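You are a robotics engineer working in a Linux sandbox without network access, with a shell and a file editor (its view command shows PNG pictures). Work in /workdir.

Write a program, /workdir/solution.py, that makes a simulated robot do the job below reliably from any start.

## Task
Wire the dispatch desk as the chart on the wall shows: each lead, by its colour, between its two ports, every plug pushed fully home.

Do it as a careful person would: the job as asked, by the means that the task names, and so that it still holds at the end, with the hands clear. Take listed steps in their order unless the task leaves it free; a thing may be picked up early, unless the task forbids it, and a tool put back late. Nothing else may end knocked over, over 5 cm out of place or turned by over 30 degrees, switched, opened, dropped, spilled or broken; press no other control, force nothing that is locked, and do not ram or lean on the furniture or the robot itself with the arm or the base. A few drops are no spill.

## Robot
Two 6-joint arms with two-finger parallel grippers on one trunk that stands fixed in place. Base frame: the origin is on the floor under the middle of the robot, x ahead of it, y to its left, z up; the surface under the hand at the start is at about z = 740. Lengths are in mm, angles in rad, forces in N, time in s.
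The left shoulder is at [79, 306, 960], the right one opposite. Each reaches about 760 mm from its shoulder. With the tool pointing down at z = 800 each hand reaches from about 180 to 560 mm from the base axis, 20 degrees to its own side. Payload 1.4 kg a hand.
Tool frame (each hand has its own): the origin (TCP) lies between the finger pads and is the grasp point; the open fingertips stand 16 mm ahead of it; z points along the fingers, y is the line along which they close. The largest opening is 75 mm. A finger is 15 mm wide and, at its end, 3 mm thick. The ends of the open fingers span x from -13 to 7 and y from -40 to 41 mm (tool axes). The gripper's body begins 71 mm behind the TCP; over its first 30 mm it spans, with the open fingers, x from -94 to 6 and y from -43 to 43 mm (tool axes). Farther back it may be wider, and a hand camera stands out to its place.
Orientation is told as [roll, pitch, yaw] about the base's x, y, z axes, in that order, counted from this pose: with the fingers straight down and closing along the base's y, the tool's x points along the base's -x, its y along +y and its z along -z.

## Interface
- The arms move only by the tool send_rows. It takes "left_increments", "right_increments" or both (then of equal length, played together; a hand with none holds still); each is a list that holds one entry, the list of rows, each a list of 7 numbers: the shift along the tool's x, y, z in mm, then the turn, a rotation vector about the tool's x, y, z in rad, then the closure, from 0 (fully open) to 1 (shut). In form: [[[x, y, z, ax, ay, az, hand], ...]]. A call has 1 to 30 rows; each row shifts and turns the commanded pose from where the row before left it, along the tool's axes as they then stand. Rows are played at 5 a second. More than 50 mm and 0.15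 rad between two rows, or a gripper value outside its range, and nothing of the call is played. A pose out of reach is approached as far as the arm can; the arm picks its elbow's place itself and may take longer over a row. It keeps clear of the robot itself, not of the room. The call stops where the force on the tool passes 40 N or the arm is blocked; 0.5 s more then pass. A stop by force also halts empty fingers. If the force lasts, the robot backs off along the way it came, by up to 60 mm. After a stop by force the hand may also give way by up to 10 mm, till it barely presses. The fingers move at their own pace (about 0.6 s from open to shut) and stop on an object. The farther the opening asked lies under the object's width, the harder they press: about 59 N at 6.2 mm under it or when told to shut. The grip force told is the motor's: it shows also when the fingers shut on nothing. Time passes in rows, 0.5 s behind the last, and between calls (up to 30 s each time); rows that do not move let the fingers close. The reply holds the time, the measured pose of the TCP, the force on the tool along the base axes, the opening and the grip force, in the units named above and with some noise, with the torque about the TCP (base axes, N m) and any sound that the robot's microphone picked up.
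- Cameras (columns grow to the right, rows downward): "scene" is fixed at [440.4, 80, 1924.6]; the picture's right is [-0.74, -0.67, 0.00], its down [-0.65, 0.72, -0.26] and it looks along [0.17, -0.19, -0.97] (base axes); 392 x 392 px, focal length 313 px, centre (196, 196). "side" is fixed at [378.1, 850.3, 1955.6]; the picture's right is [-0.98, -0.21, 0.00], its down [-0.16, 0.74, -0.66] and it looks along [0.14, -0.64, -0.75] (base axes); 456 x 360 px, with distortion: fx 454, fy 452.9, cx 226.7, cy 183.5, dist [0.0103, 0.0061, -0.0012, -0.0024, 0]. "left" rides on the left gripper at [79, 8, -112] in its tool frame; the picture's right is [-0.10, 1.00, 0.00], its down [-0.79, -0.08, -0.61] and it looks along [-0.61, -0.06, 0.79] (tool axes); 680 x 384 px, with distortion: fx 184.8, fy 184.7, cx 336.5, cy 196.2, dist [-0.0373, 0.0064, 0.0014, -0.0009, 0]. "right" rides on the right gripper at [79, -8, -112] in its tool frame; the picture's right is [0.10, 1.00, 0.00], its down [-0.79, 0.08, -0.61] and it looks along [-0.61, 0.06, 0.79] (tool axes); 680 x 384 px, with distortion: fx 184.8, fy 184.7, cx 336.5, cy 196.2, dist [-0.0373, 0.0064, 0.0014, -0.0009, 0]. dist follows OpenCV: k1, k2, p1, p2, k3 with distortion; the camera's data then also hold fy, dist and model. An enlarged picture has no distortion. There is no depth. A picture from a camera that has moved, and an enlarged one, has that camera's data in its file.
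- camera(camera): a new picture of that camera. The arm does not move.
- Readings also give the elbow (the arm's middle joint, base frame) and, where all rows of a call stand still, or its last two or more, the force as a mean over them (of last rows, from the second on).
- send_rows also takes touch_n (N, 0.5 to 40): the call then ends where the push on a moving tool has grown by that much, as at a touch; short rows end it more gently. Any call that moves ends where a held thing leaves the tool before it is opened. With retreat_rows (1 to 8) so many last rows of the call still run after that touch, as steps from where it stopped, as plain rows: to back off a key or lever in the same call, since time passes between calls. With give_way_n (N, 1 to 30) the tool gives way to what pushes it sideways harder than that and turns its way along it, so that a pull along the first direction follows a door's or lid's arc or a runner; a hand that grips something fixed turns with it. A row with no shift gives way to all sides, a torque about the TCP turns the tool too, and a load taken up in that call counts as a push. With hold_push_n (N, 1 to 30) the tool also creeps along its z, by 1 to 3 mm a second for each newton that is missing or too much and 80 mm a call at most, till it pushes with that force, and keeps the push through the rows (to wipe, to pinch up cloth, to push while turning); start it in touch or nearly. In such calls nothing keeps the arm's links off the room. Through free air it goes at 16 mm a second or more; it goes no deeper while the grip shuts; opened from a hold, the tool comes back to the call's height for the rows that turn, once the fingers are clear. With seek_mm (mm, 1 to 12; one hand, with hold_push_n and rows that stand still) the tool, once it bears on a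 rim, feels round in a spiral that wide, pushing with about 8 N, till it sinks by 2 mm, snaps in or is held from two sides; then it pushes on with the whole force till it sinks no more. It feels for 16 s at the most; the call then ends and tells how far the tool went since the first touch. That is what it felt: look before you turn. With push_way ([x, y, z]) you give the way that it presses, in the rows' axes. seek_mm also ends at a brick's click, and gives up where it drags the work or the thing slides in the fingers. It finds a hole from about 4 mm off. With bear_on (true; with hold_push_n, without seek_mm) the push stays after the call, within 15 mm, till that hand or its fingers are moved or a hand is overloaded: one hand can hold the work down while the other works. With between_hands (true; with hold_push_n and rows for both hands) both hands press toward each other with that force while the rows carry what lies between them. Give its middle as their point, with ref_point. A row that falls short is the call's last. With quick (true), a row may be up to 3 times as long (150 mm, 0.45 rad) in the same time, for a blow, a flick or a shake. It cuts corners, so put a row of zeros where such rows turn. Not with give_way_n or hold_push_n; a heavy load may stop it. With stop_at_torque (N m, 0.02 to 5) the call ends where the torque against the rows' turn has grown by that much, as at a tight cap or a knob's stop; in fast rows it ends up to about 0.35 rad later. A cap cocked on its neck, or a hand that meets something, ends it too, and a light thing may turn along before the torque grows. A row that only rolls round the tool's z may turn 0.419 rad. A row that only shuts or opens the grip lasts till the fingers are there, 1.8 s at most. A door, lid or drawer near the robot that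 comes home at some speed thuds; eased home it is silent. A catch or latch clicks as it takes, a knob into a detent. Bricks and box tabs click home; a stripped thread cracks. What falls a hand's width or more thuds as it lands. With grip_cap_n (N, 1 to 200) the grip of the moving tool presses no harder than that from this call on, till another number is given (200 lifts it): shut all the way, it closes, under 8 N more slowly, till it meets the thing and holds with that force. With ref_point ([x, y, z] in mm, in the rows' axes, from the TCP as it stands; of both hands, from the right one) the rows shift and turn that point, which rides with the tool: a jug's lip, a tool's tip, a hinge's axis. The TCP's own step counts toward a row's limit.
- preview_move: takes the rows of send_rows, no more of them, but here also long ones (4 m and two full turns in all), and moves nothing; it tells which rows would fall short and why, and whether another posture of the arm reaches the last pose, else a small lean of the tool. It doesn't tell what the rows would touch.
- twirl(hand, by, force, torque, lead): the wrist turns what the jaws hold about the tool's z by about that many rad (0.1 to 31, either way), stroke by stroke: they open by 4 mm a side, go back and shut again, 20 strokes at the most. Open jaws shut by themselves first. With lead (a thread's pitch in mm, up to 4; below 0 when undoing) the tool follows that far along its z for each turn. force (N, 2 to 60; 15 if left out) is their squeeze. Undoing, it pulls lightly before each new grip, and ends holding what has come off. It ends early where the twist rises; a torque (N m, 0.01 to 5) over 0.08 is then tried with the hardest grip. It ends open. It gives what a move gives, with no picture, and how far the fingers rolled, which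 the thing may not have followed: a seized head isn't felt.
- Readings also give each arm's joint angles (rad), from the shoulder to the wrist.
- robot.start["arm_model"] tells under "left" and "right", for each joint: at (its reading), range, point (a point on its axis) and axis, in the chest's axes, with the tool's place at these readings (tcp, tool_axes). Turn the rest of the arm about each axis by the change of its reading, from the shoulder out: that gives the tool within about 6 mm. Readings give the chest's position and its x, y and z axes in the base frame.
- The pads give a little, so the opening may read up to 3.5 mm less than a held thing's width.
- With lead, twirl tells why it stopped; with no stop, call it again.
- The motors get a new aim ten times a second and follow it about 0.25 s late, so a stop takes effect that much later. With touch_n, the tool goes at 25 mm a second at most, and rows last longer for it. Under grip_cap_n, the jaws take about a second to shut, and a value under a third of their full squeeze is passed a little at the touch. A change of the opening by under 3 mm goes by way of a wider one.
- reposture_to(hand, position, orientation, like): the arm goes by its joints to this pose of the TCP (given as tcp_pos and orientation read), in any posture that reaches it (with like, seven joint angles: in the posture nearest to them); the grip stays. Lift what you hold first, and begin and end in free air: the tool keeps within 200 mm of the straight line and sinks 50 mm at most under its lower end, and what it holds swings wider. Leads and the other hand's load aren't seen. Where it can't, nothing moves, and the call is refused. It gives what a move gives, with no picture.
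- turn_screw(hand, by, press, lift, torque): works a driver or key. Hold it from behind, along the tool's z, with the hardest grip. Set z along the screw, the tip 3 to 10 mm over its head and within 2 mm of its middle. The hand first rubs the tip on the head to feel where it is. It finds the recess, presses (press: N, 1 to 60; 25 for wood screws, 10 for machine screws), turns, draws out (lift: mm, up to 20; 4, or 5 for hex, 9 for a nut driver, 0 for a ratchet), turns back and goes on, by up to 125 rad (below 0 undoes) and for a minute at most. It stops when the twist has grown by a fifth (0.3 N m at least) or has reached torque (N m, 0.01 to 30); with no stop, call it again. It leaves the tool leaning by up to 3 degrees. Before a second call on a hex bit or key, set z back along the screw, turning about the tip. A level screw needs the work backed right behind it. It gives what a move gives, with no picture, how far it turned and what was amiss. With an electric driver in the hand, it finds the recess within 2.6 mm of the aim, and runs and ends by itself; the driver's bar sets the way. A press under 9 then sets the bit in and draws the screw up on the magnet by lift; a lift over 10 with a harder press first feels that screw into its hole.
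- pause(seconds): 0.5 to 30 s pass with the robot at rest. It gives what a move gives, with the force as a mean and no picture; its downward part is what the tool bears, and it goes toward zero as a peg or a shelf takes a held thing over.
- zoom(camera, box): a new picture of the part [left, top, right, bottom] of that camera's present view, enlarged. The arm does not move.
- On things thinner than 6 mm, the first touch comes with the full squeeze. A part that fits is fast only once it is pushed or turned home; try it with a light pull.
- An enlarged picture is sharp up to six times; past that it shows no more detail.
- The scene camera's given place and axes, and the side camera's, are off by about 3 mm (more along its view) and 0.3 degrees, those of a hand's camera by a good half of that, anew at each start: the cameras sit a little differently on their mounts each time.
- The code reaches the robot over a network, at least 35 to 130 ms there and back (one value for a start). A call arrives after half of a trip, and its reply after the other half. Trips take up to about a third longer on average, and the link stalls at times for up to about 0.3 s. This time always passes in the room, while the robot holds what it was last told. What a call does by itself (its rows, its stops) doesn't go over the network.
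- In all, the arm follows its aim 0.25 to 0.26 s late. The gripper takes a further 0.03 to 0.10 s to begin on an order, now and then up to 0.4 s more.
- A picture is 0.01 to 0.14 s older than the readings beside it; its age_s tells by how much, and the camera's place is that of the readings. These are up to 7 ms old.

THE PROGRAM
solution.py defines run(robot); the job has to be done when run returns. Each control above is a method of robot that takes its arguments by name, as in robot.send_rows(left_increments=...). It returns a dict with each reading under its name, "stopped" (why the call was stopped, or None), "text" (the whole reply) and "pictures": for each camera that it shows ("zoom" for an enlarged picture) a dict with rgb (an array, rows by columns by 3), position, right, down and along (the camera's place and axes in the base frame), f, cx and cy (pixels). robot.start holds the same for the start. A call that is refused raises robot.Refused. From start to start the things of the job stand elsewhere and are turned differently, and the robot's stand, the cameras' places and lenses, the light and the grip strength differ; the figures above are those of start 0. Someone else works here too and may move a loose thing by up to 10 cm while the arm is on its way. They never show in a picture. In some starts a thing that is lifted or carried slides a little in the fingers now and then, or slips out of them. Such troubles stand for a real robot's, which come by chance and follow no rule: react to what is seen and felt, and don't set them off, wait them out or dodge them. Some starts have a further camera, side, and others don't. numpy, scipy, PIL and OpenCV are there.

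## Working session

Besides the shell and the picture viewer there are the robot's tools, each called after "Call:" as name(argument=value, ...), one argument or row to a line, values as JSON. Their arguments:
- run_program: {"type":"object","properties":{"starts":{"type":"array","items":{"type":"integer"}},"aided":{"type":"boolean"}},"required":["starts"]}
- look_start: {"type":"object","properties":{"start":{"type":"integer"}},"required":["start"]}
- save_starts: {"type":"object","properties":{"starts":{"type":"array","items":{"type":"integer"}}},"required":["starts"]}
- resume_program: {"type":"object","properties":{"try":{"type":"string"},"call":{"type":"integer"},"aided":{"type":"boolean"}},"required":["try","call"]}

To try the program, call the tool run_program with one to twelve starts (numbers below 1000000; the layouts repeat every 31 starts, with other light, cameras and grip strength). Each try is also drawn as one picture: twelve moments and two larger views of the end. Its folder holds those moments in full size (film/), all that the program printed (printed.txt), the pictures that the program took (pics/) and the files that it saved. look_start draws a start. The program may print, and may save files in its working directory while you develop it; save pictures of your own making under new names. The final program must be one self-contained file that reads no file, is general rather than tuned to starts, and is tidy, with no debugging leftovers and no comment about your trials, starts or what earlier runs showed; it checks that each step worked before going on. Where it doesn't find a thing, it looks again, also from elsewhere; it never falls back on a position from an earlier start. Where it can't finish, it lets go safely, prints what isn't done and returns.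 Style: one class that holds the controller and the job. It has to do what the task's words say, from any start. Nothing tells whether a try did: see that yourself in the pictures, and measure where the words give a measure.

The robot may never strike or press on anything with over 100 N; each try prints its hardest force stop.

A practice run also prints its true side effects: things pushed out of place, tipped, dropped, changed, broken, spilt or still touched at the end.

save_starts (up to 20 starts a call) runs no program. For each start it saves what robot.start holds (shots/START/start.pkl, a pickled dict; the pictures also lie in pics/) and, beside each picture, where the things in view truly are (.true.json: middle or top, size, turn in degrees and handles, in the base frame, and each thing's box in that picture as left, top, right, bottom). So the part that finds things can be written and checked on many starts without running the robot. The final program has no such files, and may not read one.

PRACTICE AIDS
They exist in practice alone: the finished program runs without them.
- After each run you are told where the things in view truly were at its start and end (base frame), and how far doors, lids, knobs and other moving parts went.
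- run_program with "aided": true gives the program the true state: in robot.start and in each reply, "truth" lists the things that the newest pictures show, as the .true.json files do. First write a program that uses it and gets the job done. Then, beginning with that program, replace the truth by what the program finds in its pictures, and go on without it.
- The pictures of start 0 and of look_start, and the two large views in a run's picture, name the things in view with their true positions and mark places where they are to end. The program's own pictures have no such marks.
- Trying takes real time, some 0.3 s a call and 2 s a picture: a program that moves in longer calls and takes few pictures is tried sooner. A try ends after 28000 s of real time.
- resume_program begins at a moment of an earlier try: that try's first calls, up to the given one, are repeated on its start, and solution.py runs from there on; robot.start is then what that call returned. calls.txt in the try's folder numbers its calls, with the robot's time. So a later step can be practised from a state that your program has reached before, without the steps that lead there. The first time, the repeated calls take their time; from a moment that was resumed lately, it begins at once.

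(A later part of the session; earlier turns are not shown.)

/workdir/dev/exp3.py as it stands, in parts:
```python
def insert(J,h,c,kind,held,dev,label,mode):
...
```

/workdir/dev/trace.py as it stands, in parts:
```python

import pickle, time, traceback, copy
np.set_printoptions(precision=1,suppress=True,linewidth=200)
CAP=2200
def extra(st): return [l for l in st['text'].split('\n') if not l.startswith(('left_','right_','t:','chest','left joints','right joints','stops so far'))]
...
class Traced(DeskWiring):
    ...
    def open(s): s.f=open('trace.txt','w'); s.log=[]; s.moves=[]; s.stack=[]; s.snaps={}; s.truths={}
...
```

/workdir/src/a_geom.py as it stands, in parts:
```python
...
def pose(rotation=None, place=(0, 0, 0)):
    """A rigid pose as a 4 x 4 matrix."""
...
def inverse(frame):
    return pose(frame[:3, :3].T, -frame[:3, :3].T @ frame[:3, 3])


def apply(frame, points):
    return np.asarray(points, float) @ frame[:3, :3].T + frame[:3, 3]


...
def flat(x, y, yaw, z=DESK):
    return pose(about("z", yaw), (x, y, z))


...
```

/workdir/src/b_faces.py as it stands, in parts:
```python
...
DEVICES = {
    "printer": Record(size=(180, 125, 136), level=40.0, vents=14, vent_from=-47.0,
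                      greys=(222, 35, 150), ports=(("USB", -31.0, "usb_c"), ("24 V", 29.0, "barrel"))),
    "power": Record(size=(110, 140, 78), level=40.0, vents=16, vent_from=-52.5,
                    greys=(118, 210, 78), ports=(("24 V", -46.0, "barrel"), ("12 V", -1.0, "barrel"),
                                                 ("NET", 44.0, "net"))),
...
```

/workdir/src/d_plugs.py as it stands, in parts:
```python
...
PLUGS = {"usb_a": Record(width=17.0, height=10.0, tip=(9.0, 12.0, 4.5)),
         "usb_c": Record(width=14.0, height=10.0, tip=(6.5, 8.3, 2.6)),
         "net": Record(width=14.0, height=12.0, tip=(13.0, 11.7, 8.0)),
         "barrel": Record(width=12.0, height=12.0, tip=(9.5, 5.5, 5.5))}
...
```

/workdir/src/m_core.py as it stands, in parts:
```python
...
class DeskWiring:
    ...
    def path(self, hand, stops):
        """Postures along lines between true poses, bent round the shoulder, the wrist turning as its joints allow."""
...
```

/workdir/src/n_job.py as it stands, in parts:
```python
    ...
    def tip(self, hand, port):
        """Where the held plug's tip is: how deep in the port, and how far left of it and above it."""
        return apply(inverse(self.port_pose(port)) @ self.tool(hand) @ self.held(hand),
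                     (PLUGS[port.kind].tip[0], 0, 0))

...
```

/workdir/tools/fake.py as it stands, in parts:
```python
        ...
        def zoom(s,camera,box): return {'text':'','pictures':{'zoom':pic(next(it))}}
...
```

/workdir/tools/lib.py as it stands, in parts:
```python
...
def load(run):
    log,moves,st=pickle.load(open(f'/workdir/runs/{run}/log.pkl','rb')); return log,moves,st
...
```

View /workdir/runs/034_start224103/film.png

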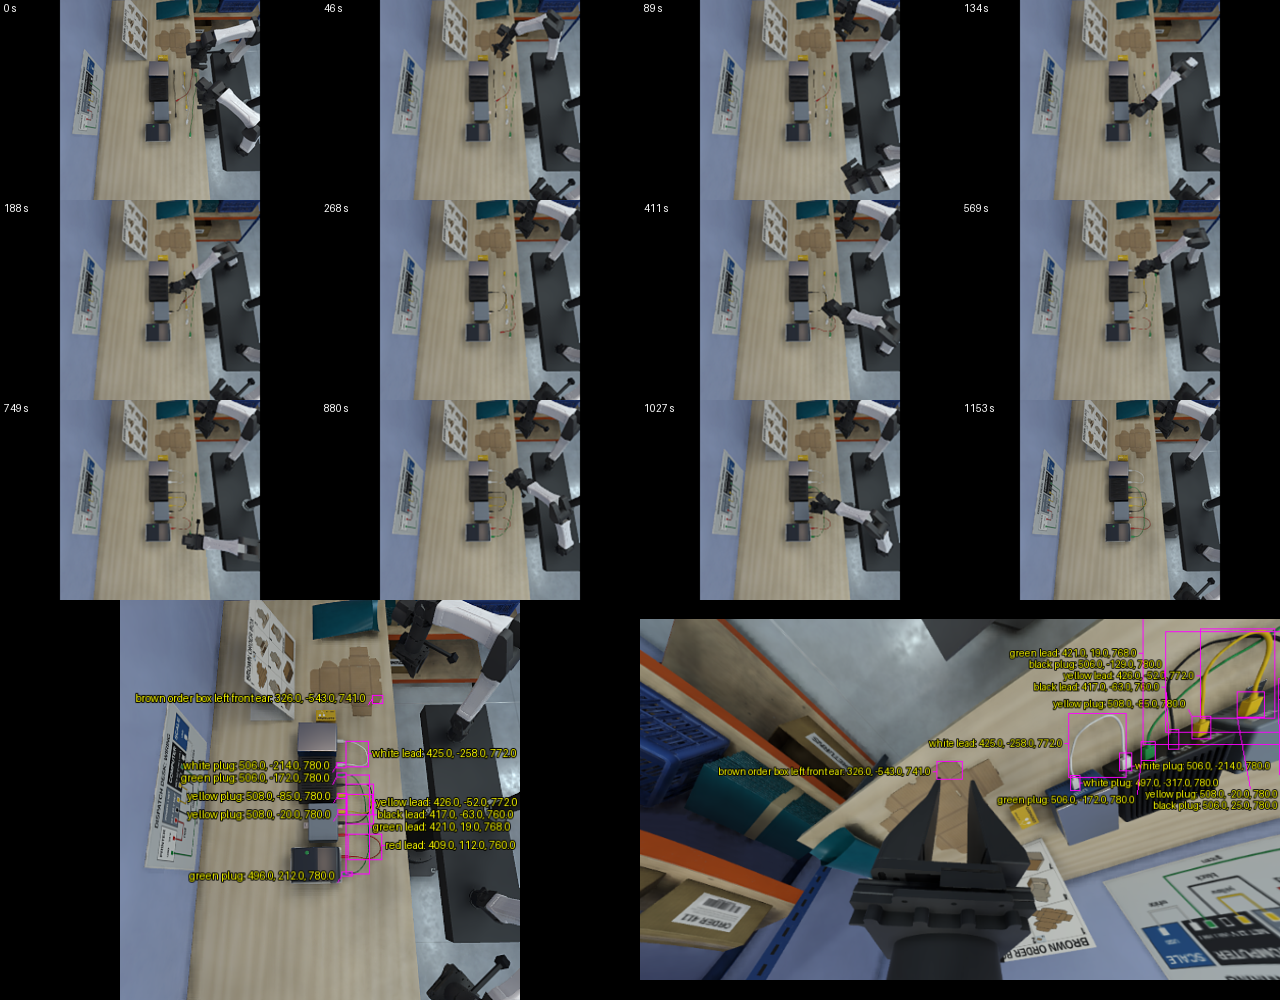

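```bash
cd /workdir && cat > tools/depth.py <<'EOF'
# depth.py < "start: x,y x,y ..." in the order white(comp,scale) red(printer,power) yellow(power,comp) black(power,comp) green(printer,comp)
import sys,json,glob,numpy as np
sys.path.insert(0,'old'); import solution034 as S
order=[('computer','USB 2'),('scale','USB'),('printer','24 V'),('power','24 V'),('power','NET'),('computer','NET'),('power','12 V'),('computer','12 V'),('printer','USB'),('computer','USB 1')]
def devs(layout):
    D={}
    for d in glob.glob('shots/*'):
        if int(d[6:])%31==layout:
            for f in glob.glob(d+'/pics/*.true.json'):
                J=json.load(open(f)); J=next(v for v in J.values() if isinstance(v,list)) if isinstance(J,dict) else J
                for t in J:
                    for k in S.DEVICES:
                        if k in t['name'] and 'yaw' in t: D[k]=t
    return D
for l in sys.stdin:
    s,r=l.split(':'); D=devs(int(s)%31); P=[np.array(p.split(','),float) for p in r.split()]; out=[]; side=[]
    if 'power' not in D: D['power']=dict(centre=[D['computer']['centre'][0]-20,D['computer']['centre'][1]+174],yaw=-90)
    for (d,lab),p in zip(order,P):
        t=D[d]; F=S.flat(*t['centre'][:2],t['yaw']+90)@S.pose(None,(-S.DEVICES[d].size[0]/2,0,0))
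        _,a,k=next(q for q in S.DEVICES[d].ports if q[0]==lab); q=S.apply(S.inverse(F),[*p,780])
        out.append(-(38-S.PLUGS[k].tip[0])/2-q[0]); side.append(q[1]+a)
    print(s,'short of home',np.round(out,1),'aside',np.abs(side).max().round(1))
EOF
python3 tools/depth.py <<'EOF'
224103: 506,-214 497,-317 498,152 506,70 508,-20 508,-85 506,25 506,-129 496,212 506,-172
835961: 506,-114 511,-220 484,230 506,170 508,80 508,15 506,125 506,-29 469,289 506,-71
871744: 456,-165 464,-266 453,198 456,120 458,30 458,-35 456,74 456,-79 450,258 456,-121
135069: 456,-164 441,-270 433,185 456,120 457,30 458,-35 456,75 456,-78 413,241 456,-121
202967: 456,-214 463,-317 475,151 456,70 457,-20 458,-85 456,25 456,-129 475,211 456,-171
689697: 456,-164 442,-265 469,200 456,120 457,30 458,-35 456,75 456,-79 467,260 456,-122
689209: 456,-65 470,-165 434,296 456,220 458,130 458,65 456,175 456,22 426,355 456,-21
513877: 457,-215 454,-315 472,153 456,70 457,-20 458,-86 456,25 457,-130 475,213 457,-173
190693: 505,-115 519,-219 523,249 506,170 508,80 508,15 506,125 506,-28 515,309 506,-71
196341: 456,-65 421,-167 437,291 456,220 458,130 458,64 456,175 456,22 422,349 456,-21
63827: 456,-115 466,-220 442,242 456,170 457,80 458,15 456,125 456,-28 438,301 456,-71
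947180: 456,-214 442,-320 444,136 456,70 458,-20 458,-85 456,25 456,-129 424,192 456,-171
EOF
python3 - <<'EOF'
import glob,cv2,numpy as np,re
rows=[]
for r in sorted(glob.glob('/workdir/runs/034_start*')):
    F=sorted(glob.glob(r+'/pics/*zoom.png'),key=lambda f:int(re.search(r'/(\d+)_zoom',f)[1]))
    im=cv2.imread(F[-2]); im=cv2.resize(im,(300,300)); cv2.putText(im,r.split('start')[1],(4,16),0,0.55,(255,255,0),2); rows.append(im)
cv2.imwrite('/workdir/view/a.png',np.vstack([np.hstack(rows[i:i+4]) for i in (0,4,8)]))
EOF
```

```text
Traceback (most recent call last):
  File "/workdir/tools/depth.py", line 17, in <module>
    if 'power' not in D: D['power']=dict(centre=[D['computer']['centre'][0]-20,D['computer']['centre'][1]+174],yaw=-90)
                                                 ~^^^^^^^^^^^^
KeyError: 'computer'
```

View /workdir/view/a.png

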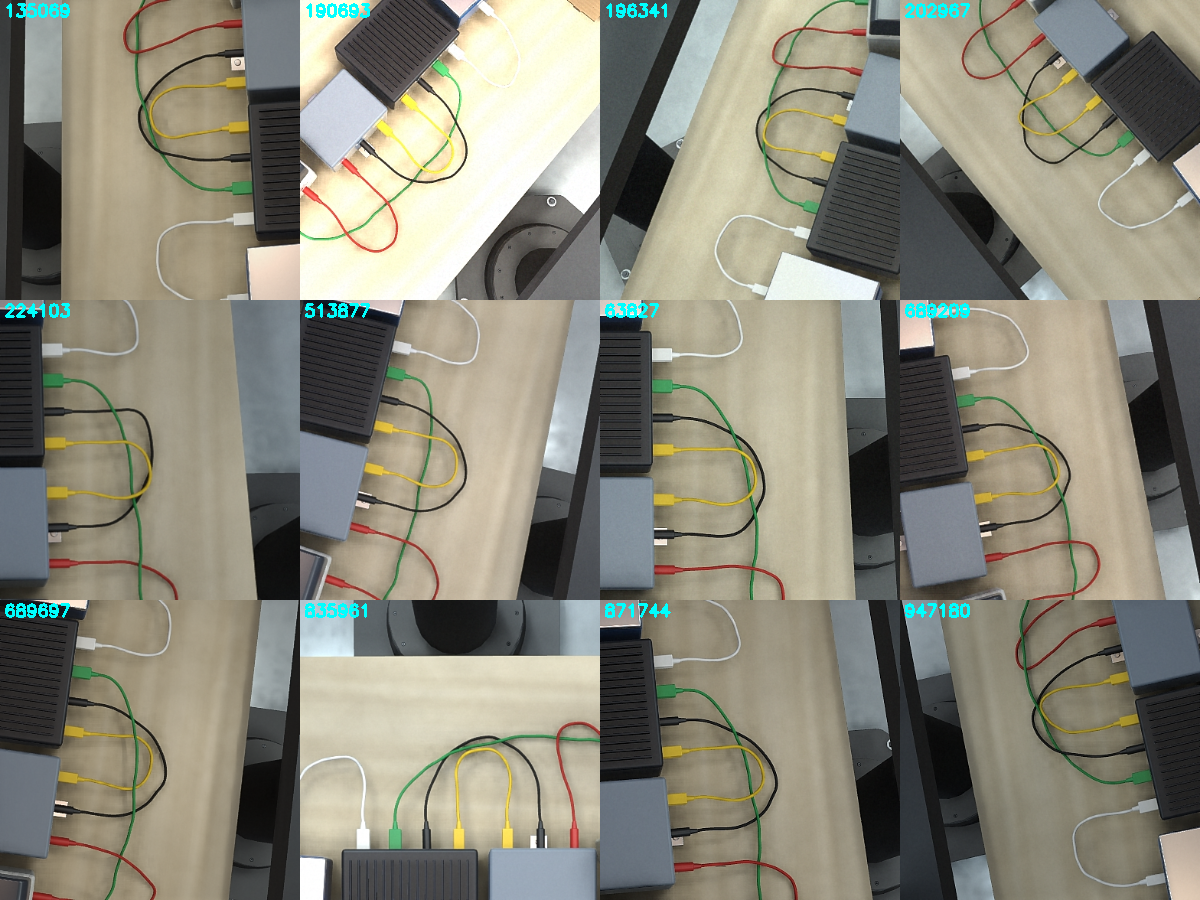

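```bash
cd /workdir && python3 - <<'EOF'
import json,glob,pickle,collections
J=json.load(open('shots/4/pics/000_scene.true.json')); print(str(J)[:600])
names=collections.Counter()
for f in glob.glob('shots/*/pics/*.true.json'):
    J=json.load(open(f))
    for v in J.values():
        if isinstance(v,list):
            for t in v:
                if isinstance(t,dict): names[t['name']]+=1
print(names)
names=collections.defaultdict(set)
for f in glob.glob('runs/0[23]*_start*/truths.pkl'):
    s=int(f.split('start')[1].split('/')[0])
    for T in pickle.load(open(f,'rb')).values():
        for t in T or []: names[t['name']].add(s%31)
print({k:len(v) for k,v in names.items()})
EOF
```

```text
{'time_s': 0.0, 'things': [{'name': 'white lead', 'centre': [364.0, -45.0, 744.0], 'corners': [[373.0, 77.0, 745.0], [383.0, -166.0, 748.0], [383.0, -166.0, 748.0], [373.0, 77.0, 745.0]], 'top_z': 748.0, 'box': [243, 170, 251, 227]}, {'name': 'white plug', 'centre': [378.0, 98.0, 745.0], 'size': [17.0, 10.0, 47.0], 'yaw': -13.0, 'tilt': 90, 'foot_top_z': [740.0, 750.0], 'box': [242, 227, 247, 239]}, {'name': 'white plug', 'centre': [390.0, -185.0, 747.0], 'size': [14.0, 10.0, 44.0], 'yaw': -159.0, 'tilt': 89, 'foot_top_z': [740.0, 754.0], 'box': [238, 160, 243, 170]}, {'name': 'red lead', 'cen
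Counter({'white plug': 408, 'red plug': 408, 'yellow plug': 408, 'black plug': 408, 'green plug': 408, 'white lead': 204, 'red lead': 204, 'yellow lead': 204, 'black lead': 204, 'green lead': 204, 'brown order box left inner wall': 124, 'postal scale': 48, 'small computer': 20, 'thermal printer': 8, 'brown order box left front ear': 4})
{'white lead': 29, 'white plug': 29, 'red lead': 29, 'red plug': 29, 'yellow lead': 29, 'yellow plug': 29, 'black lead': 29, 'black plug': 29, 'green lead': 29, 'green plug': 29, 'brown order box left inner wall': 29, 'brown order box left front ear': 25, 'thermal printer': 29, 'small computer': 29, 'postal scale': 29, 'brown order box front wall': 4, 'yellow earphone pack': 3, 'brown order box left wall top': 2}
```

```bash
cd /workdir && python3 - <<'EOF'
import glob,pickle,collections,numpy as np
D=collections.defaultdict(lambda:collections.defaultdict(list))
for f in glob.glob('runs/0[123]*_start*/truths.pkl'):
    s=int(f.split('start')[1].split('/')[0]); seen=set(); TT=pickle.load(open(f,'rb'))
    if not TT or min(TT)>5: continue
    for n in sorted(TT):
        for t in TT[n] or []:
            k=t['name'].split()[-1]
            if k in('printer','computer','scale') and k not in seen and 'yaw' in t: seen.add(k); D[s%31][k].append([*t['centre'][:2],t['yaw']])
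print(len(D),max(np.ptp(v,axis=0).max() for d in D.values() for v in d.values()))
pickle.dump({l:{k:dict(centre=np.median(v,0)[:2],yaw=np.median(v,0)[2]) for k,v in d.items()} for l,d in D.items()},open('view/devices.pkl','wb'))
s=open('tools/depth.py').read(); a=s.index('def devs'); b=s.index('for l in sys.stdin')
open('tools/depth.py','w').write(s[:a]+"import pickle\ndef devs(layout): return pickle.load(open('view/devices.pkl','rb'))[layout]\n"+s[b:])
EOF
python3 tools/depth.py <<'EOF'
224103: 506,-214 497,-317 498,152 506,70 508,-20 508,-85 506,25 506,-129 496,212 506,-172
835961: 506,-114 511,-220 484,230 506,170 508,80 508,15 506,125 506,-29 469,289 506,-71
871744: 456,-165 464,-266 453,198 456,120 458,30 458,-35 456,74 456,-79 450,258 456,-121
135069: 456,-164 441,-270 433,185 456,120 457,30 458,-35 456,75 456,-78 413,241 456,-121
202967: 456,-214 463,-317 475,151 456,70 457,-20 458,-85 456,25 456,-129 475,211 456,-171
689697: 456,-164 442,-265 469,200 456,120 457,30 458,-35 456,75 456,-79 467,260 456,-122
689209: 456,-65 470,-165 434,296 456,220 458,130 458,65 456,175 456,22 426,355 456,-21
513877: 457,-215 454,-315 472,153 456,70 457,-20 458,-86 456,25 457,-130 475,213 457,-173
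190693: 505,-115 519,-219 523,249 506,170 508,80 508,15 506,125 506,-28 515,309 506,-71
196341: 456,-65 421,-167 437,291 456,220 458,130 458,64 456,175 456,22 422,349 456,-21
63827: 456,-115 466,-220 442,242 456,170 457,80 458,15 456,125 456,-28 438,301 456,-71
947180: 456,-214 442,-320 444,136 456,70 458,-20 458,-85 456,25 456,-129 424,192 456,-171
EOF
```

```text
31 1.0
224103 short of home [-0.5  0.3 -0.2 -0.2 -0.5 -0.5 -0.2 -0.2  0.2 -0.5] aside 1.5
835961 short of home [-0.5  0.4  0.2 -0.2 -0.5 -0.5 -0.2 -0.2  0.1 -0.5] aside 1.7
871744 short of home [-0.5 -0.7 -0.2 -0.2 -0.5 -0.5 -0.2 -0.2 -0.8 -0.5] aside 1.5
135069 short of home [-0.5  0.3 -0.1 -0.2  0.5 -0.5 -0.2 -0.2  0.1 -0.5] aside 0.8
202967 short of home [-0.5 -0.3  0.2 -0.2  0.5 -0.5 -0.2 -0.2 -0.2 -0.5] aside 1.5
689697 short of home [-0.5  0.3 -0.2 -0.2  0.5 -0.5 -0.2 -0.2  0.2 -0.5] aside 1.5
689209 short of home [-0.5 -0.2 -0.5 -0.2 -0.5 -0.5 -0.2 -0.2 -0.2 -0.5] aside 2.3
513877 short of home [-1.5  0.2 -0.1 -0.2  0.5 -0.5 -0.2 -1.2 -0.4 -1.5] aside 2.5
190693 short of home [ 0.5  0.3 -1.1 -0.2 -0.5 -0.5 -0.2 -0.2  0.1 -0.5] aside 2.1
196341 short of home [-0.5  0.3  0.  -0.2 -0.5 -0.5 -0.2 -0.2 -1.  -0.5] aside 1.9
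63827 short of home [-0.5  0.3 -0.6 -0.2  0.5 -0.5 -0.2 -0.2 -0.2 -0.5] aside 2.3
947180 short of home [-0.5  0.3 -0.8 -0.2 -0.5 -0.5 -0.2 -0.2 -0.5 -0.5] aside 2.1
```

Call:
run_program(
  starts=[67420,274766,847849,280887,230457,948202,231106,355856,380601,264027,609755,951968],
)

```text
start 67420: the program ran to its end; ended at 1185 s after 894 calls; force stops 0; side effects: none; picture: runs/035_start67420/film.png
truly, at the start (base frame, mm): white lead middle [234.0, -149.0, 743.0]; white plug middle [238.0, -4.0, 745.0], turned -2.0 degrees; white plug middle [229.0, -293.0, 745.0], turned 178.0 degrees; red lead middle [424.0, -198.0, 743.0]; red plug middle [418.0, -23.0, 746.0], turned 2.0 degrees; red plug middle [431.0, -374.0, 746.0], turned -178.0 degrees; yellow lead middle [326.0, -110.0, 743.0]; yellow plug middle [326.0, 37.0, 746.0], turned 0.0 degrees; yellow plug middle [326.0, -257.0, 746.0], turned 180.0 degrees; black lead middle [347.0, -8.0, 743.0]; black plug middle [320.0, 176.0, 746.0], turned 8.0 degrees; black plug middle [372.0, -192.0, 746.0], turned -172.0 degrees; green lead middle [388.0, -111.0, 742.0]; green plug middle [406.0, 138.0, 745.0], turned -4.0 degrees; green plug middle [369.0, -361.0, 745.0], turned 176.0 degrees; postal scale middle [566.0, -270.0, 780.0], turned -89.0 degrees
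truly, at the end (base frame, mm): white lead middle [387.0, -220.0, 772.0]; white plug middle [456.0, -165.0, 780.0], turned -90.0 degrees; white plug middle [470.0, -272.0, 780.0], turned -88.0 degrees; red lead middle [356.0, 138.0, 762.0]; red plug middle [442.0, 186.0, 779.0], turned -77.0 degrees; red plug middle [456.0, 120.0, 780.0], turned -90.0 degrees; yellow lead middle [376.0, -2.0, 770.0]; yellow plug middle [457.0, 30.0, 780.0], turned -90.0 degrees; yellow plug middle [458.0, -35.0, 780.0], turned -90.0 degrees; black lead middle [363.0, 1.0, 760.0]; black plug middle [456.0, 75.0, 780.0], turned -90.0 degrees; black plug middle [456.0, -79.0, 779.0], turned -89.0 degrees; green lead middle [351.0, 54.0, 761.0]; green plug middle [428.0, 244.0, 780.0], turned -78.0 degrees; green plug middle [456.0, -121.0, 780.0], turned -90.0 degrees; brown order box left front ear middle [276.0, -493.0, 741.0], turned to -0.0 degrees (shut 90.0, open 0.0)
truly, parts that move: brown order box left front ear turns from 90 (shut) to 0 (open) degrees: -0 at the start, -0 to -0 on the way, -0 at the end; brown order box left inner wall turns from 90 (shut) to 0 (open) degrees: -0 at the start, -0 to -0 on the way, -0 at the end
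Done: every plug has snapped into its port.

start 274766: the program ran to its end; ended at 1423 s after 1167 calls; force stops 0; side effects: none; picture: runs/035_start274766/film.png
truly, at the start (base frame, mm): white lead middle [303.0, 3.0, 743.0]; white plug middle [293.0, 148.0, 745.0], turned 4.0 degrees; white plug middle [314.0, -141.0, 745.0], turned -176.0 degrees; red lead middle [331.0, -35.0, 743.0]; red plug middle [328.0, 141.0, 746.0], turned 1.0 degrees; red plug middle [336.0, -211.0, 746.0], turned -179.0 degrees; yellow lead middle [376.0, -10.0, 743.0]; yellow plug middle [376.0, 138.0, 746.0], turned 0.0 degrees; yellow plug middle [376.0, -157.0, 746.0], turned -180.0 degrees; black lead middle [432.0, -73.0, 744.0]; black plug middle [486.0, 105.0, 746.0], turned -14.0 degrees; black plug middle [395.0, -254.0, 746.0], turned 177.0 degrees; green lead middle [453.0, -60.0, 742.0]; green plug middle [441.0, 187.0, 745.0], turned -2.0 degrees; green plug middle [465.0, -309.0, 745.0], turned -177.0 degrees; brown order box left inner wall middle [395.0, -330.0, 741.0], turned to -0.0 degrees (shut 90.0, open 0.0)
truly, at the end (base frame, mm): white lead middle [416.0, -109.0, 773.0]; white plug middle [506.0, -64.0, 780.0], turned -90.0 degrees; white plug middle [476.0, -171.0, 780.0], turned -89.0 degrees; red lead middle [410.0, 258.0, 761.0]; red plug middle [500.0, 295.0, 780.0], turned -89.0 degrees; red plug middle [506.0, 220.0, 780.0], turned -89.0 degrees; yellow lead middle [426.0, 96.0, 771.0]; yellow plug middle [507.0, 130.0, 780.0], turned -90.0 degrees; yellow plug middle [508.0, 65.0, 780.0], turned -90.0 degrees; black lead middle [412.0, 97.0, 765.0]; black plug middle [506.0, 175.0, 780.0], turned -89.0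 degrees; black plug middle [506.0, 22.0, 779.0], turned -91.0 degrees; green lead middle [421.0, 167.0, 757.0]; green plug middle [498.0, 355.0, 780.0], turned -89.0 degrees; green plug middle [506.0, -21.0, 780.0], turned -90.0 degrees; brown order box front wall middle [325.0, -488.0, 741.0], turned to 0.0 degrees (shut 90.0, open 0.0)
truly, parts that move: brown order box left inner wall turns from 90 (shut) to 0 (open) degrees: -0 at the start, -0 to -0 on the way, -0 at the end; brown order box front wall turns from 90 (shut) to 0 (open) degrees: 0 at the start, 0 to 0 on the way, 0 at the end; brown order box left front ear turns from 90 (shut) to 0 (open) degrees: -0 at the start, -0 to -0 on the way, -0 at the end
Setback: the black plug slipped out of the fingers.
Setback: the black plug did not go into the power.
Setback: something lies under the fingers.
Setback: something lies under the fingers.
Done: every plug has snapped into its port.

start 847849: the program ran to its end; ended at 1154 s after 910 calls; force stops 0; side effects: none; picture: runs/035_start847849/film.png
truly, at the start (base frame, mm): white lead middle [250.0, -107.0, 743.0]; white plug middle [249.0, 39.0, 745.0], turned 0.0 degrees; white plug middle [251.0, -251.0, 745.0], turned -180.0 degrees; red lead middle [293.0, -5.0, 743.0]; red plug middle [286.0, 171.0, 746.0], turned 2.0 degrees; red plug middle [301.0, -181.0, 746.0], turned -178.0 degrees; yellow lead middle [326.0, -110.0, 743.0]; yellow plug middle [326.0, 37.0, 746.0], turned 0.0 degrees; yellow plug middle [326.0, -257.0, 746.0], turned 180.0 degrees; black lead middle [421.0, -157.0, 743.0]; black plug middle [408.0, 29.0, 746.0], turned 4.0 degrees; black plug middle [433.0, -342.0, 746.0], turned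 -176.0 degrees; green lead middle [377.0, 4.0, 742.0]; green plug middle [348.0, 252.0, 745.0], turned 7.0 degrees; green plug middle [406.0, -244.0, 745.0], turned -173.0 degrees; postal scale middle [550.0, -265.0, 780.0], turned -90.0 degrees
truly, at the end (base frame, mm): white lead middle [379.0, -211.0, 771.0]; white plug middle [456.0, -165.0, 780.0], turned -90.0 degrees; white plug middle [454.0, -265.0, 780.0], turned -90.0 degrees; red lead middle [366.0, 159.0, 763.0]; red plug middle [463.0, 200.0, 780.0], turned -81.0 degrees; red plug middle [456.0, 120.0, 780.0], turned -90.0 degrees; yellow lead middle [380.0, 0.0, 762.0]; yellow plug middle [458.0, 30.0, 780.0], turned -90.0 degrees; yellow plug middle [458.0, -35.0, 780.0], turned -90.0 degrees; black lead middle [366.0, 14.0, 760.0]; black plug middle [456.0, 75.0, 780.0], turned -91.0 degrees; black plug middle [456.0, -79.0, 780.0], turned -89.0 degrees; green lead middle [370.0, 61.0, 759.0]; green plug middle [451.0, 259.0, 780.0], turned -79.0 degrees; green plug middle [456.0, -122.0, 780.0], turned -90.0 degrees; brown order box left front ear middle [276.0, -493.0, 741.0], turned to -0.0 degrees (shut 90.0, open 0.0)
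truly, parts that move: brown order box left front ear turns from 90 (shut) to 0 (open) degrees: -0 at the start, -0 to -0 on the way, -0 at the end; brown order box left inner wall turns from 90 (shut) to 0 (open) degrees: -0 at the start, -0 to -0 on the way, -0 at the end
Done: every plug has snapped into its port.

start 280887: the program ran to its end; ended at 1184 s after 877 calls; force stops 0; side effects: none; picture: runs/035_start280887/film.png
truly, at the start (base frame, mm): white lead middle [300.0, -107.0, 743.0]; white plug middle [304.0, 39.0, 745.0], turned -2.0 degrees; white plug middle [296.0, -251.0, 745.0], turned 178.0 degrees; red lead middle [343.0, -137.0, 743.0]; red plug middle [345.0, 39.0, 746.0], turned 0.0 degrees; red plug middle [343.0, -313.0, 746.0], turned 180.0 degrees; yellow lead middle [466.0, -139.0, 743.0]; yellow plug middle [455.0, 8.0, 746.0], turned 4.0 degrees; yellow plug middle [478.0, -286.0, 746.0], turned -176.0 degrees; black lead middle [391.0, -157.0, 743.0]; black plug middle [383.0, 28.0, 746.0], turned 2.0 degrees; black plug middle [397.0, -343.0, 746.0], turned -178.0 degrees; green lead middle [320.0, -69.0, 742.0]; green plug middle [337.0, 179.0, 745.0], turned -4.0 degrees; green plug middle [302.0, -319.0, 745.0], turned 176.0 degrees; brown order box left inner wall middle [395.0, -480.0, 741.0], turned to -0.0 degrees (shut 90.0, open 0.0)
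truly, at the end (base frame, mm): white lead middle [429.0, -261.0, 774.0]; white plug middle [507.0, -216.0, 781.0], turned -89.0 degrees; white plug middle [505.0, -315.0, 780.0], turned -90.0 degrees; red lead middle [399.0, 103.0, 761.0]; red plug middle [478.0, 147.0, 780.0], turned -87.0 degrees; red plug middle [506.0, 70.0, 780.0], turned -90.0 degrees; yellow lead middle [426.0, -53.0, 770.0]; yellow plug middle [508.0, -20.0, 780.0], turned -90.0 degrees; yellow plug middle [508.0, -87.0, 780.0], turned -89.0 degrees; black lead middle [414.0, -50.0, 760.0]; black plug middle [506.0, 25.0, 780.0], turned -91.0 degrees; black plug middle [506.0, -130.0, 780.0], turned -89.0 degrees; green lead middle [408.0, 13.0, 765.0]; green plug middle [473.0, 206.0, 780.0], turned -87.0 degrees; green plug middle [507.0, -173.0, 780.0], turned -90.0 degrees; brown order box left front ear middle [326.0, -543.0, 741.0], turned to -0.0 degrees (shut 90.0, open 0.0)
truly, parts that move: brown order box left inner wall turns from 90 (shut) to 0 (open) degrees: -0 at the start, -0 to -0 on the way, -0 at the end; brown order box left front ear turns from 90 (shut) to 0 (open) degrees: -0 at the start, -0 to -0 on the way, -0 at the end
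Done: every plug has snapped into its port.

start 230457: the program ran to its end; ended at 1127 s after 853 calls; force stops 0; side effects: none; picture: runs/035_start230457/film.png
truly, at the start (base frame, mm): white lead middle [285.0, -188.0, 743.0]; white plug middle [276.0, -43.0, 745.0], turned 4.0 degrees; white plug middle [294.0, -333.0, 745.0], turned -176.0 degrees; red lead middle [351.0, -279.0, 743.0]; red plug middle [335.0, -104.0, 746.0], turned 6.0 degrees; red plug middle [369.0, -454.0, 746.0], turned -174.0 degrees; yellow lead middle [376.0, -210.0, 743.0]; yellow plug middle [376.0, -63.0, 746.0], turned 0.0 degrees; yellow plug middle [376.0, -357.0, 746.0], turned 180.0 degrees; black lead middle [408.0, -210.0, 743.0]; black plug middle [407.0, -24.0, 746.0], turned 0.0 degrees; black plug middle [407.0, -396.0, 746.0], turned 180.0 degrees; green lead middle [475.0, -176.0, 742.0]; green plug middle [479.0, 73.0, 745.0], turned -1.0 degrees; green plug middle [471.0, -427.0, 745.0], turned 179.0 degrees; brown order box left inner wall middle [395.0, -530.0, 741.0], turned to -0.0 degrees (shut 90.0, open 0.0)
truly, at the end (base frame, mm): white lead middle [430.0, -311.0, 772.0]; white plug middle [506.0, -264.0, 780.0], turned -90.0 degrees; white plug middle [508.0, -369.0, 780.0], turned -93.0 degrees; red lead middle [413.0, 56.0, 764.0]; red plug middle [505.0, 94.0, 780.0], turned -84.0 degrees; red plug middle [506.0, 20.0, 780.0], turned -90.0 degrees; yellow lead middle [426.0, -102.0, 771.0]; yellow plug middle [508.0, -70.0, 780.0], turned -90.0 degrees; yellow plug middle [508.0, -135.0, 780.0], turned -90.0 degrees; black lead middle [422.0, -92.0, 761.0]; black plug middle [506.0, -25.0, 780.0], turned -90.0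 degrees; black plug middle [506.0, -179.0, 780.0], turned -90.0 degrees; green lead middle [417.0, -32.0, 756.0]; green plug middle [496.0, 153.0, 780.0], turned -83.0 degrees; green plug middle [506.0, -221.0, 780.0], turned -90.0 degrees; brown order box left front ear middle [326.0, -593.0, 741.0], turned to -0.0 degrees (shut 90.0, open 0.0)
truly, parts that move: brown order box left inner wall turns from 90 (shut) to 0 (open) degrees: -0 at the start, -0 to -0 on the way, -0 at the end; brown order box left front ear turns from 90 (shut) to 0 (open) degrees: -0 at the start, -0 to -0 on the way, -0 at the end
Setback: something held the left arm back.
Done: every plug has snapped into its port.

start 948202: the program ran to its end; ended at 1132 s after 867 calls; force stops 0; side effects: none; picture: runs/035_start948202/film.png
truly, at the start (base frame, mm): white lead middle [254.0, -72.0, 743.0]; white plug middle [250.0, 74.0, 745.0], turned 2.0 degrees; white plug middle [250.0, -216.0, 745.0], turned 176.0 degrees; red lead middle [275.0, -124.0, 743.0]; red plug middle [291.0, 51.0, 746.0], turned -5.0 degrees; red plug middle [259.0, -298.0, 746.0], turned 170.0 degrees; yellow lead middle [326.0, -110.0, 743.0]; yellow plug middle [326.0, 38.0, 746.0], turned 0.0 degrees; yellow plug middle [326.0, -257.0, 746.0], turned -180.0 degrees; black lead middle [360.0, -112.0, 743.0]; black plug middle [357.0, 74.0, 746.0], turned 1.0 degrees; black plug middle [360.0, -298.0, 746.0], turned -179.0 degrees; green lead middle [398.0, -111.0, 742.0]; green plug middle [402.0, 138.0, 745.0], turned -1.0 degrees; green plug middle [395.0, -361.0, 745.0], turned 179.0 degrees; brown order box left inner wall middle [345.0, -430.0, 741.0], turned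 to -0.0 degrees (shut 90.0, open 0.0)
truly, at the end (base frame, mm): white lead middle [379.0, -210.0, 772.0]; white plug middle [456.0, -164.0, 780.0], turned -90.0 degrees; white plug middle [455.0, -265.0, 780.0], turned -90.0 degrees; red lead middle [354.0, 152.0, 761.0]; red plug middle [437.0, 197.0, 779.0], turned -84.0 degrees; red plug middle [456.0, 120.0, 779.0], turned -89.0 degrees; yellow lead middle [376.0, -1.0, 770.0]; yellow plug middle [457.0, 30.0, 780.0], turned -90.0 degrees; yellow plug middle [458.0, -35.0, 780.0], turned -90.0 degrees; black lead middle [369.0, 4.0, 760.0]; black plug middle [456.0, 75.0, 780.0], turned -90.0 degrees; black plug middle [456.0, -79.0, 780.0], turned -89.0 degrees; green lead middle [360.0, 61.0, 757.0]; green plug middle [429.0, 257.0, 780.0], turned -83.0 degrees; green plug middle [456.0, -121.0, 780.0], turned -90.0 degrees; brown order box left front ear middle [276.0, -493.0, 741.0], turned to -0.0 degrees (shut 90.0, open 0.0)
truly, parts that move: brown order box left inner wall turns from 90 (shut) to 0 (open) degrees: -0 at the start, -0 to -0 on the way, -0 at the end; brown order box left front ear turns from 90 (shut) to 0 (open) degrees: -0 at the start, -0 to -0 on the way, -0 at the end
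Done: every plug has snapped into its port.

start 231106: the program ran to its end; ended at 1183 s after 979 calls; force stops 0; side effects: none; picture: runs/035_start231106/film.png
truly, at the start (base frame, mm): white lead middle [292.0, -78.0, 743.0]; white plug middle [313.0, 65.0, 746.0], turned -12.0 degrees; white plug middle [289.0, -222.0, 745.0], turned -177.0 degrees; red lead middle [312.0, -20.0, 743.0]; red plug middle [295.0, 155.0, 746.0], turned 5.0 degrees; red plug middle [331.0, -195.0, 746.0], turned -174.0 degrees; yellow lead middle [376.0, -10.0, 743.0]; yellow plug middle [376.0, 137.0, 746.0], turned 0.0 degrees; yellow plug middle [376.0, -157.0, 746.0], turned 180.0 degrees; black lead middle [409.0, 26.0, 743.0]; black plug middle [411.0, 212.0, 746.0], turned -1.0 degrees; black plug middle [405.0, -159.0, 746.0], turned 179.0 degrees; green lead middle [470.0, -23.0, 742.0]; green plug middle [469.0, 227.0, 745.0], turned 0.0 degrees; green plug middle [472.0, -273.0, 745.0], turned -180.0 degrees; brown order box front wall middle [324.0, -488.0, 741.0], turned to 0.0 degrees (shut 90.0, open 0.0)
truly, at the end (base frame, mm): white lead middle [426.0, -108.0, 771.0]; white plug middle [506.0, -64.0, 780.0], turned -90.0 degrees; white plug middle [497.0, -172.0, 780.0], turned -94.0 degrees; red lead middle [422.0, 270.0, 761.0]; red plug middle [522.0, 302.0, 780.0], turned -91.0 degrees; red plug middle [506.0, 220.0, 780.0], turned -89.0 degrees; yellow lead middle [427.0, 97.0, 770.0]; yellow plug middle [508.0, 130.0, 780.0], turned -90.0 degrees; yellow plug middle [508.0, 64.0, 780.0], turned -90.0 degrees; black lead middle [413.0, 102.0, 761.0]; black plug middle [506.0, 175.0, 780.0], turned -90.0 degrees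; black plug middle [506.0, 22.0, 779.0], turned -89.0 degrees; green lead middle [438.0, 173.0, 756.0]; green plug middle [521.0, 362.0, 780.0], turned -90.0 degrees; green plug middle [506.0, -21.0, 780.0], turned -90.0 degrees; brown order box front wall middle [324.0, -488.0, 741.0], turned to 0.0 degrees (shut 90.0, open 0.0)
truly, parts that move: brown order box front wall turns from 90 (shut) to 0 (open) degrees: 0 at the start, 0 to 0 on the way, 0 at the end; brown order box left inner wall turns from 90 (shut) to 0 (open) degrees: -0 at the start, -0 to -0 on the way, -0 at the end
Done: every plug has snapped into its port.

start 355856: the program ran to its end; ended at 1116 s after 853 calls; force stops 0; side effects: none; picture: runs/035_start355856/film.png
truly, at the start (base frame, mm): white lead middle [244.0, 1.0, 743.0]; white plug middle [244.0, 146.0, 745.0], turned 0.0 degrees; white plug middle [244.0, -144.0, 745.0], turned -180.0 degrees; red lead middle [268.0, 45.0, 743.0]; red plug middle [258.0, 221.0, 746.0], turned 4.0 degrees; red plug middle [279.0, -130.0, 746.0], turned -176.0 degrees; yellow lead middle [326.0, -60.0, 743.0]; yellow plug middle [326.0, 87.0, 746.0], turned 0.0 degrees; yellow plug middle [326.0, -207.0, 746.0], turned 180.0 degrees; black lead middle [360.0, -40.0, 743.0]; black plug middle [361.0, 146.0, 746.0], turned -1.0 degrees; black plug middle [357.0, -226.0, 746.0], turned 179.0 degrees; green lead middle [395.0, -27.0, 742.0]; green plug middle [374.0, 222.0, 745.0], turned 5.0 degrees; green plug middle [417.0, -276.0, 745.0], turned -175.0 degrees; brown order box left inner wall middle [345.0, -380.0, 741.0], turned to -0.0 degrees (shut 90.0, open 0.0)
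truly, at the end (base frame, mm): white lead middle [379.0, -160.0, 772.0]; white plug middle [456.0, -115.0, 780.0], turned -90.0 degrees; white plug middle [454.0, -215.0, 780.0], turned -90.0 degrees; red lead middle [363.0, 211.0, 763.0]; red plug middle [456.0, 245.0, 780.0], turned -90.0 degrees; red plug middle [456.0, 170.0, 780.0], turned -89.0 degrees; yellow lead middle [376.0, 48.0, 771.0]; yellow plug middle [458.0, 80.0, 780.0], turned -90.0 degrees; yellow plug middle [458.0, 15.0, 780.0], turned -90.0 degrees; black lead middle [363.0, 50.0, 760.0]; black plug middle [456.0, 125.0, 780.0], turned -90.0 degrees; black plug middle [456.0, -29.0, 780.0], turned -89.0 degrees; green lead middle [371.0, 117.0, 765.0]; green plug middle [454.0, 305.0, 780.0], turned -90.0 degrees; green plug middle [456.0, -71.0, 780.0], turned -90.0 degrees; brown order box left front ear middle [276.0, -443.0, 741.0], turned to -0.0 degrees (shut 90.0, open 0.0)
truly, parts that move: brown order box left inner wall turns from 90 (shut) to 0 (open) degrees: -0 at the start, -0 to -0 on the way, -0 at the end; brown order box left front ear turns from 90 (shut) to 0 (open) degrees: -0 at the start, -0 to -0 on the way, -0 at the end
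Done: every plug has snapped into its port.

start 380601: the program ran to its end; ended at 1064 s after 849 calls; force stops 0; side effects: none; picture: runs/035_start380601/film.png
truly, at the start (base frame, mm): white lead middle [263.0, -178.0, 743.0]; white plug middle [261.0, -32.0, 745.0], turned 1.0 degrees; white plug middle [265.0, -322.0, 745.0], turned -179.0 degrees; red lead middle [294.0, -160.0, 743.0]; red plug middle [295.0, 16.0, 746.0], turned 0.0 degrees; red plug middle [295.0, -336.0, 746.0], turned -180.0 degrees; yellow lead middle [326.0, -160.0, 743.0]; yellow plug middle [326.0, -12.0, 746.0], turned 1.0 degrees; yellow plug middle [326.0, -307.0, 746.0], turned -180.0 degrees; black lead middle [345.0, -146.0, 745.0]; black plug middle [332.0, 25.0, 746.0], turned 24.0 degrees; black plug middle [244.0, -277.0, 746.0], turned 118.0 degrees; green lead middle [357.0, -154.0, 742.0]; green plug middle [363.0, 94.0, 745.0], turned -5.0 degrees; green plug middle [360.0, -404.0, 745.0], turned 177.0 degrees; postal scale middle [513.0, -327.0, 780.0], turned -97.0 degrees
truly, at the end (base frame, mm): white lead middle [362.0, -250.0, 772.0]; white plug middle [456.0, -214.0, 780.0], turned -90.0 degrees; white plug middle [418.0, -316.0, 780.0], turned -96.0 degrees; red lead middle [368.0, 114.0, 761.0]; red plug middle [466.0, 148.0, 780.0], turned -89.0 degrees; red plug middle [456.0, 70.0, 779.0], turned -90.0 degrees; yellow lead middle [381.0, -42.0, 765.0]; yellow plug middle [457.0, -20.0, 780.0], turned -90.0 degrees; yellow plug middle [458.0, -85.0, 780.0], turned -90.0 degrees; black lead middle [363.0, -47.0, 761.0]; black plug middle [456.0, 25.0, 779.0], turned -91.0 degrees; black plug middle [456.0, -128.0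, 780.0], turned -89.0 degrees; green lead middle [381.0, 20.0, 757.0]; green plug middle [464.0, 208.0, 780.0], turned -89.0 degrees; green plug middle [456.0, -171.0, 780.0], turned -90.0 degrees; brown order box left front ear middle [276.0, -543.0, 741.0], turned to -0.0 degrees (shut 90.0, open 0.0)
truly, parts that move: brown order box left front ear turns from 90 (shut) to 0 (open) degrees: -0 at the start, -0 to -0 on the way, -0 at the end; brown order box left inner wall turns from 90 (shut) to 0 (open) degrees: -0 at the start, -0 to -0 on the way, -0 at the end
Done: every plug has snapped into its port.

start 264027: the program ran to its end; ended at 1131 s after 864 calls; force stops 0; side effects: none; picture: runs/035_start264027/film.png
truly, at the start (base frame, mm): white lead middle [298.0, -57.0, 743.0]; white plug middle [285.0, 87.0, 745.0], turned 5.0 degrees; white plug middle [311.0, -201.0, 745.0], turned -175.0 degrees; red lead middle [338.0, -163.0, 743.0]; red plug middle [360.0, 12.0, 746.0], turned -7.0 degrees; red plug middle [317.0, -337.0, 746.0], turned 173.0 degrees; yellow lead middle [464.0, -180.0, 743.0]; yellow plug middle [452.0, -33.0, 746.0], turned 5.0 degrees; yellow plug middle [475.0, -327.0, 746.0], turned -176.0 degrees; black lead middle [371.0, -198.0, 744.0]; black plug middle [284.0, -44.0, 746.0], turned 50.0 degrees; black plug middle [385.0, -379.0, 746.0], turned 177.0 degrees; green lead middle [430.0, -157.0, 742.0]; green plug middle [399.0, 90.0, 745.0], turned 7.0 degrees; green plug middle [460.0, -406.0, 745.0], turned -173.0 degrees; brown order box left inner wall middle [395.0, -480.0, 741.0], turned to -0.0 degrees (shut 90.0, open 0.0)
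truly, at the end (base frame, mm): white lead middle [422.0, -259.0, 772.0]; white plug middle [506.0, -214.0, 780.0], turned -90.0 degrees; white plug middle [490.0, -319.0, 780.0], turned -91.0 degrees; red lead middle [420.0, 107.0, 762.0]; red plug middle [521.0, 146.0, 780.0], turned -79.0 degrees; red plug middle [506.0, 70.0, 780.0], turned -89.0 degrees; yellow lead middle [426.0, -55.0, 768.0]; yellow plug middle [507.0, -20.0, 780.0], turned -90.0 degrees; yellow plug middle [508.0, -85.0, 780.0], turned -90.0 degrees; black lead middle [413.0, -48.0, 760.0]; black plug middle [506.0, 25.0, 780.0], turned -89.0 degrees; black plug middle [506.0, -128.0, 780.0], turned -90.0 degrees; green lead middle [423.0, 13.0, 757.0]; green plug middle [508.0, 204.0, 780.0], turned -79.0 degrees; green plug middle [506.0, -171.0, 780.0], turned -90.0 degrees; brown order box left front ear middle [326.0, -543.0, 741.0], turned to -0.0 degrees (shut 90.0, open 0.0)
truly, parts that move: brown order box left inner wall turns from 90 (shut) to 0 (open) degrees: -0 at the start, -0 to -0 on the way, -0 at the end; brown order box left front ear turns from 90 (shut) to 0 (open) degrees: -0 at the start, -0 to -0 on the way, -0 at the end
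Done: every plug has snapped into its port.

start 609755: the program ran to its end; ended at 1319 s after 1042 calls; force stops 0; side effects: none; picture: runs/035_start609755/film.png
truly, at the start (base frame, mm): white lead middle [446.0, -51.0, 743.0]; white plug middle [400.0, 86.0, 745.0], turned 17.0 degrees; white plug middle [488.0, -189.0, 745.0], turned -167.0 degrees; red lead middle [471.0, -197.0, 745.0]; red plug middle [455.0, -22.0, 747.0], turned 3.0 degrees; red plug middle [480.0, -371.0, 746.0], turned -179.0 degrees; yellow lead middle [377.0, -157.0, 743.0]; yellow plug middle [377.0, -10.0, 746.0], turned 0.0 degrees; yellow plug middle [378.0, -305.0, 746.0], turned -180.0 degrees; black lead middle [408.0, -160.0, 743.0]; black plug middle [407.0, 26.0, 746.0], turned 1.0 degrees; black plug middle [407.0, -346.0, 746.0], turned 180.0 degrees; green lead middle [450.0, -56.0, 744.0]; green plug middle [417.0, 191.0, 745.0], turned 6.0 degrees; green plug middle [493.0, -302.0, 746.0], turned -166.0 degrees; brown order box left inner wall middle [395.0, -480.0, 741.0], turned to -0.0 degrees (shut 90.0, open 0.0)
truly, at the end (base frame, mm): white lead middle [427.0, -272.0, 779.0]; white plug middle [506.0, -214.0, 780.0], turned -90.0 degrees; white plug middle [499.0, -322.0, 780.0], turned -90.0 degrees; red lead middle [438.0, 74.0, 761.0]; red plug middle [500.0, 143.0, 779.0], turned -89.0 degrees; red plug middle [506.0, 70.0, 780.0], turned -90.0 degrees; yellow lead middle [427.0, -60.0, 770.0]; yellow plug middle [507.0, -20.0, 780.0], turned -90.0 degrees; yellow plug middle [508.0, -85.0, 780.0], turned -90.0 degrees; black lead middle [413.0, -50.0, 760.0]; black plug middle [506.0, 25.0, 779.0], turned -90.0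 degrees; black plug middle [506.0, -128.0, 780.0], turned -89.0 degrees; green lead middle [424.0, 13.0, 757.0]; green plug middle [498.0, 203.0, 780.0], turned -89.0 degrees; green plug middle [506.0, -171.0, 780.0], turned -90.0 degrees; brown order box left front ear middle [326.0, -543.0, 741.0], turned to -0.0 degrees (shut 90.0, open 0.0)
truly, parts that move: brown order box left inner wall turns from 90 (shut) to 0 (open) degrees: -0 at the start, -0 to -0 on the way, -0 at the end; brown order box left front ear turns from 90 (shut) to 0 (open) degrees: -0 at the start, -0 to -0 on the way, -0 at the end
Setback: the fingers did not close on the white plug.
Done: every plug has snapped into its port.

start 951968: the program ran to its end; ended at 1122 s after 891 calls; force stops 0; side effects: none; picture: runs/035_start951968/film.png
truly, at the start (base frame, mm): white lead middle [292.0, -88.0, 743.0]; white plug middle [299.0, 57.0, 745.0], turned -2.0 degrees; white plug middle [286.0, -232.0, 745.0], turned 178.0 degrees; red lead middle [336.0, -115.0, 743.0]; red plug middle [331.0, 61.0, 746.0], turned 2.0 degrees; red plug middle [343.0, -291.0, 746.0], turned -178.0 degrees; yellow lead middle [379.0, -110.0, 743.0]; yellow plug middle [388.0, 37.0, 747.0], turned -6.0 degrees; yellow plug middle [376.0, -257.0, 746.0], turned -180.0 degrees; black lead middle [430.0, -8.0, 744.0]; black plug middle [448.0, 177.0, 746.0], turned -4.0 degrees; black plug middle [388.0, -188.0, 746.0], turned 160.0 degrees; green lead middle [404.0, -94.0, 742.0]; green plug middle [359.0, 151.0, 745.0], turned 10.0 degrees; green plug middle [448.0, -341.0, 745.0], turned -170.0 degrees; postal scale middle [578.0, -278.0, 780.0], turned -100.0 degrees
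truly, at the end (base frame, mm): white lead middle [418.0, -203.0, 771.0]; white plug middle [506.0, -164.0, 780.0], turned -90.0 degrees; white plug middle [484.0, -262.0, 780.0], turned -100.0 degrees; red lead middle [414.0, 151.0, 764.0]; red plug middle [508.0, 200.0, 780.0], turned -72.0 degrees; red plug middle [506.0, 120.0, 780.0], turned -89.0 degrees; yellow lead middle [426.0, -4.0, 770.0]; yellow plug middle [508.0, 30.0, 780.0], turned -90.0 degrees; yellow plug middle [508.0, -35.0, 780.0], turned -90.0 degrees; black lead middle [412.0, 1.0, 760.0]; black plug middle [506.0, 75.0, 779.0], turned -90.0 degrees; black plug middle [506.0, -79.0, 780.0], turned -89.0 degrees; green lead middle [410.0, 59.0, 763.0]; green plug middle [488.0, 257.0, 780.0], turned -72.0 degrees; green plug middle [506.0, -121.0, 780.0], turned -90.0 degrees; brown order box left front ear middle [326.0, -493.0, 741.0], turned to -0.0 degrees (shut 90.0, open 0.0)
truly, parts that move: brown order box left front ear turns from 90 (shut) to 0 (open) degrees: -0 at the start, -0 to -0 on the way, -0 at the end; brown order box left inner wall turns from 90 (shut) to 0 (open) degrees: -0 at the start, -0 to -0 on the way, -0 at the end
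Done: every plug has snapped into its port.
```

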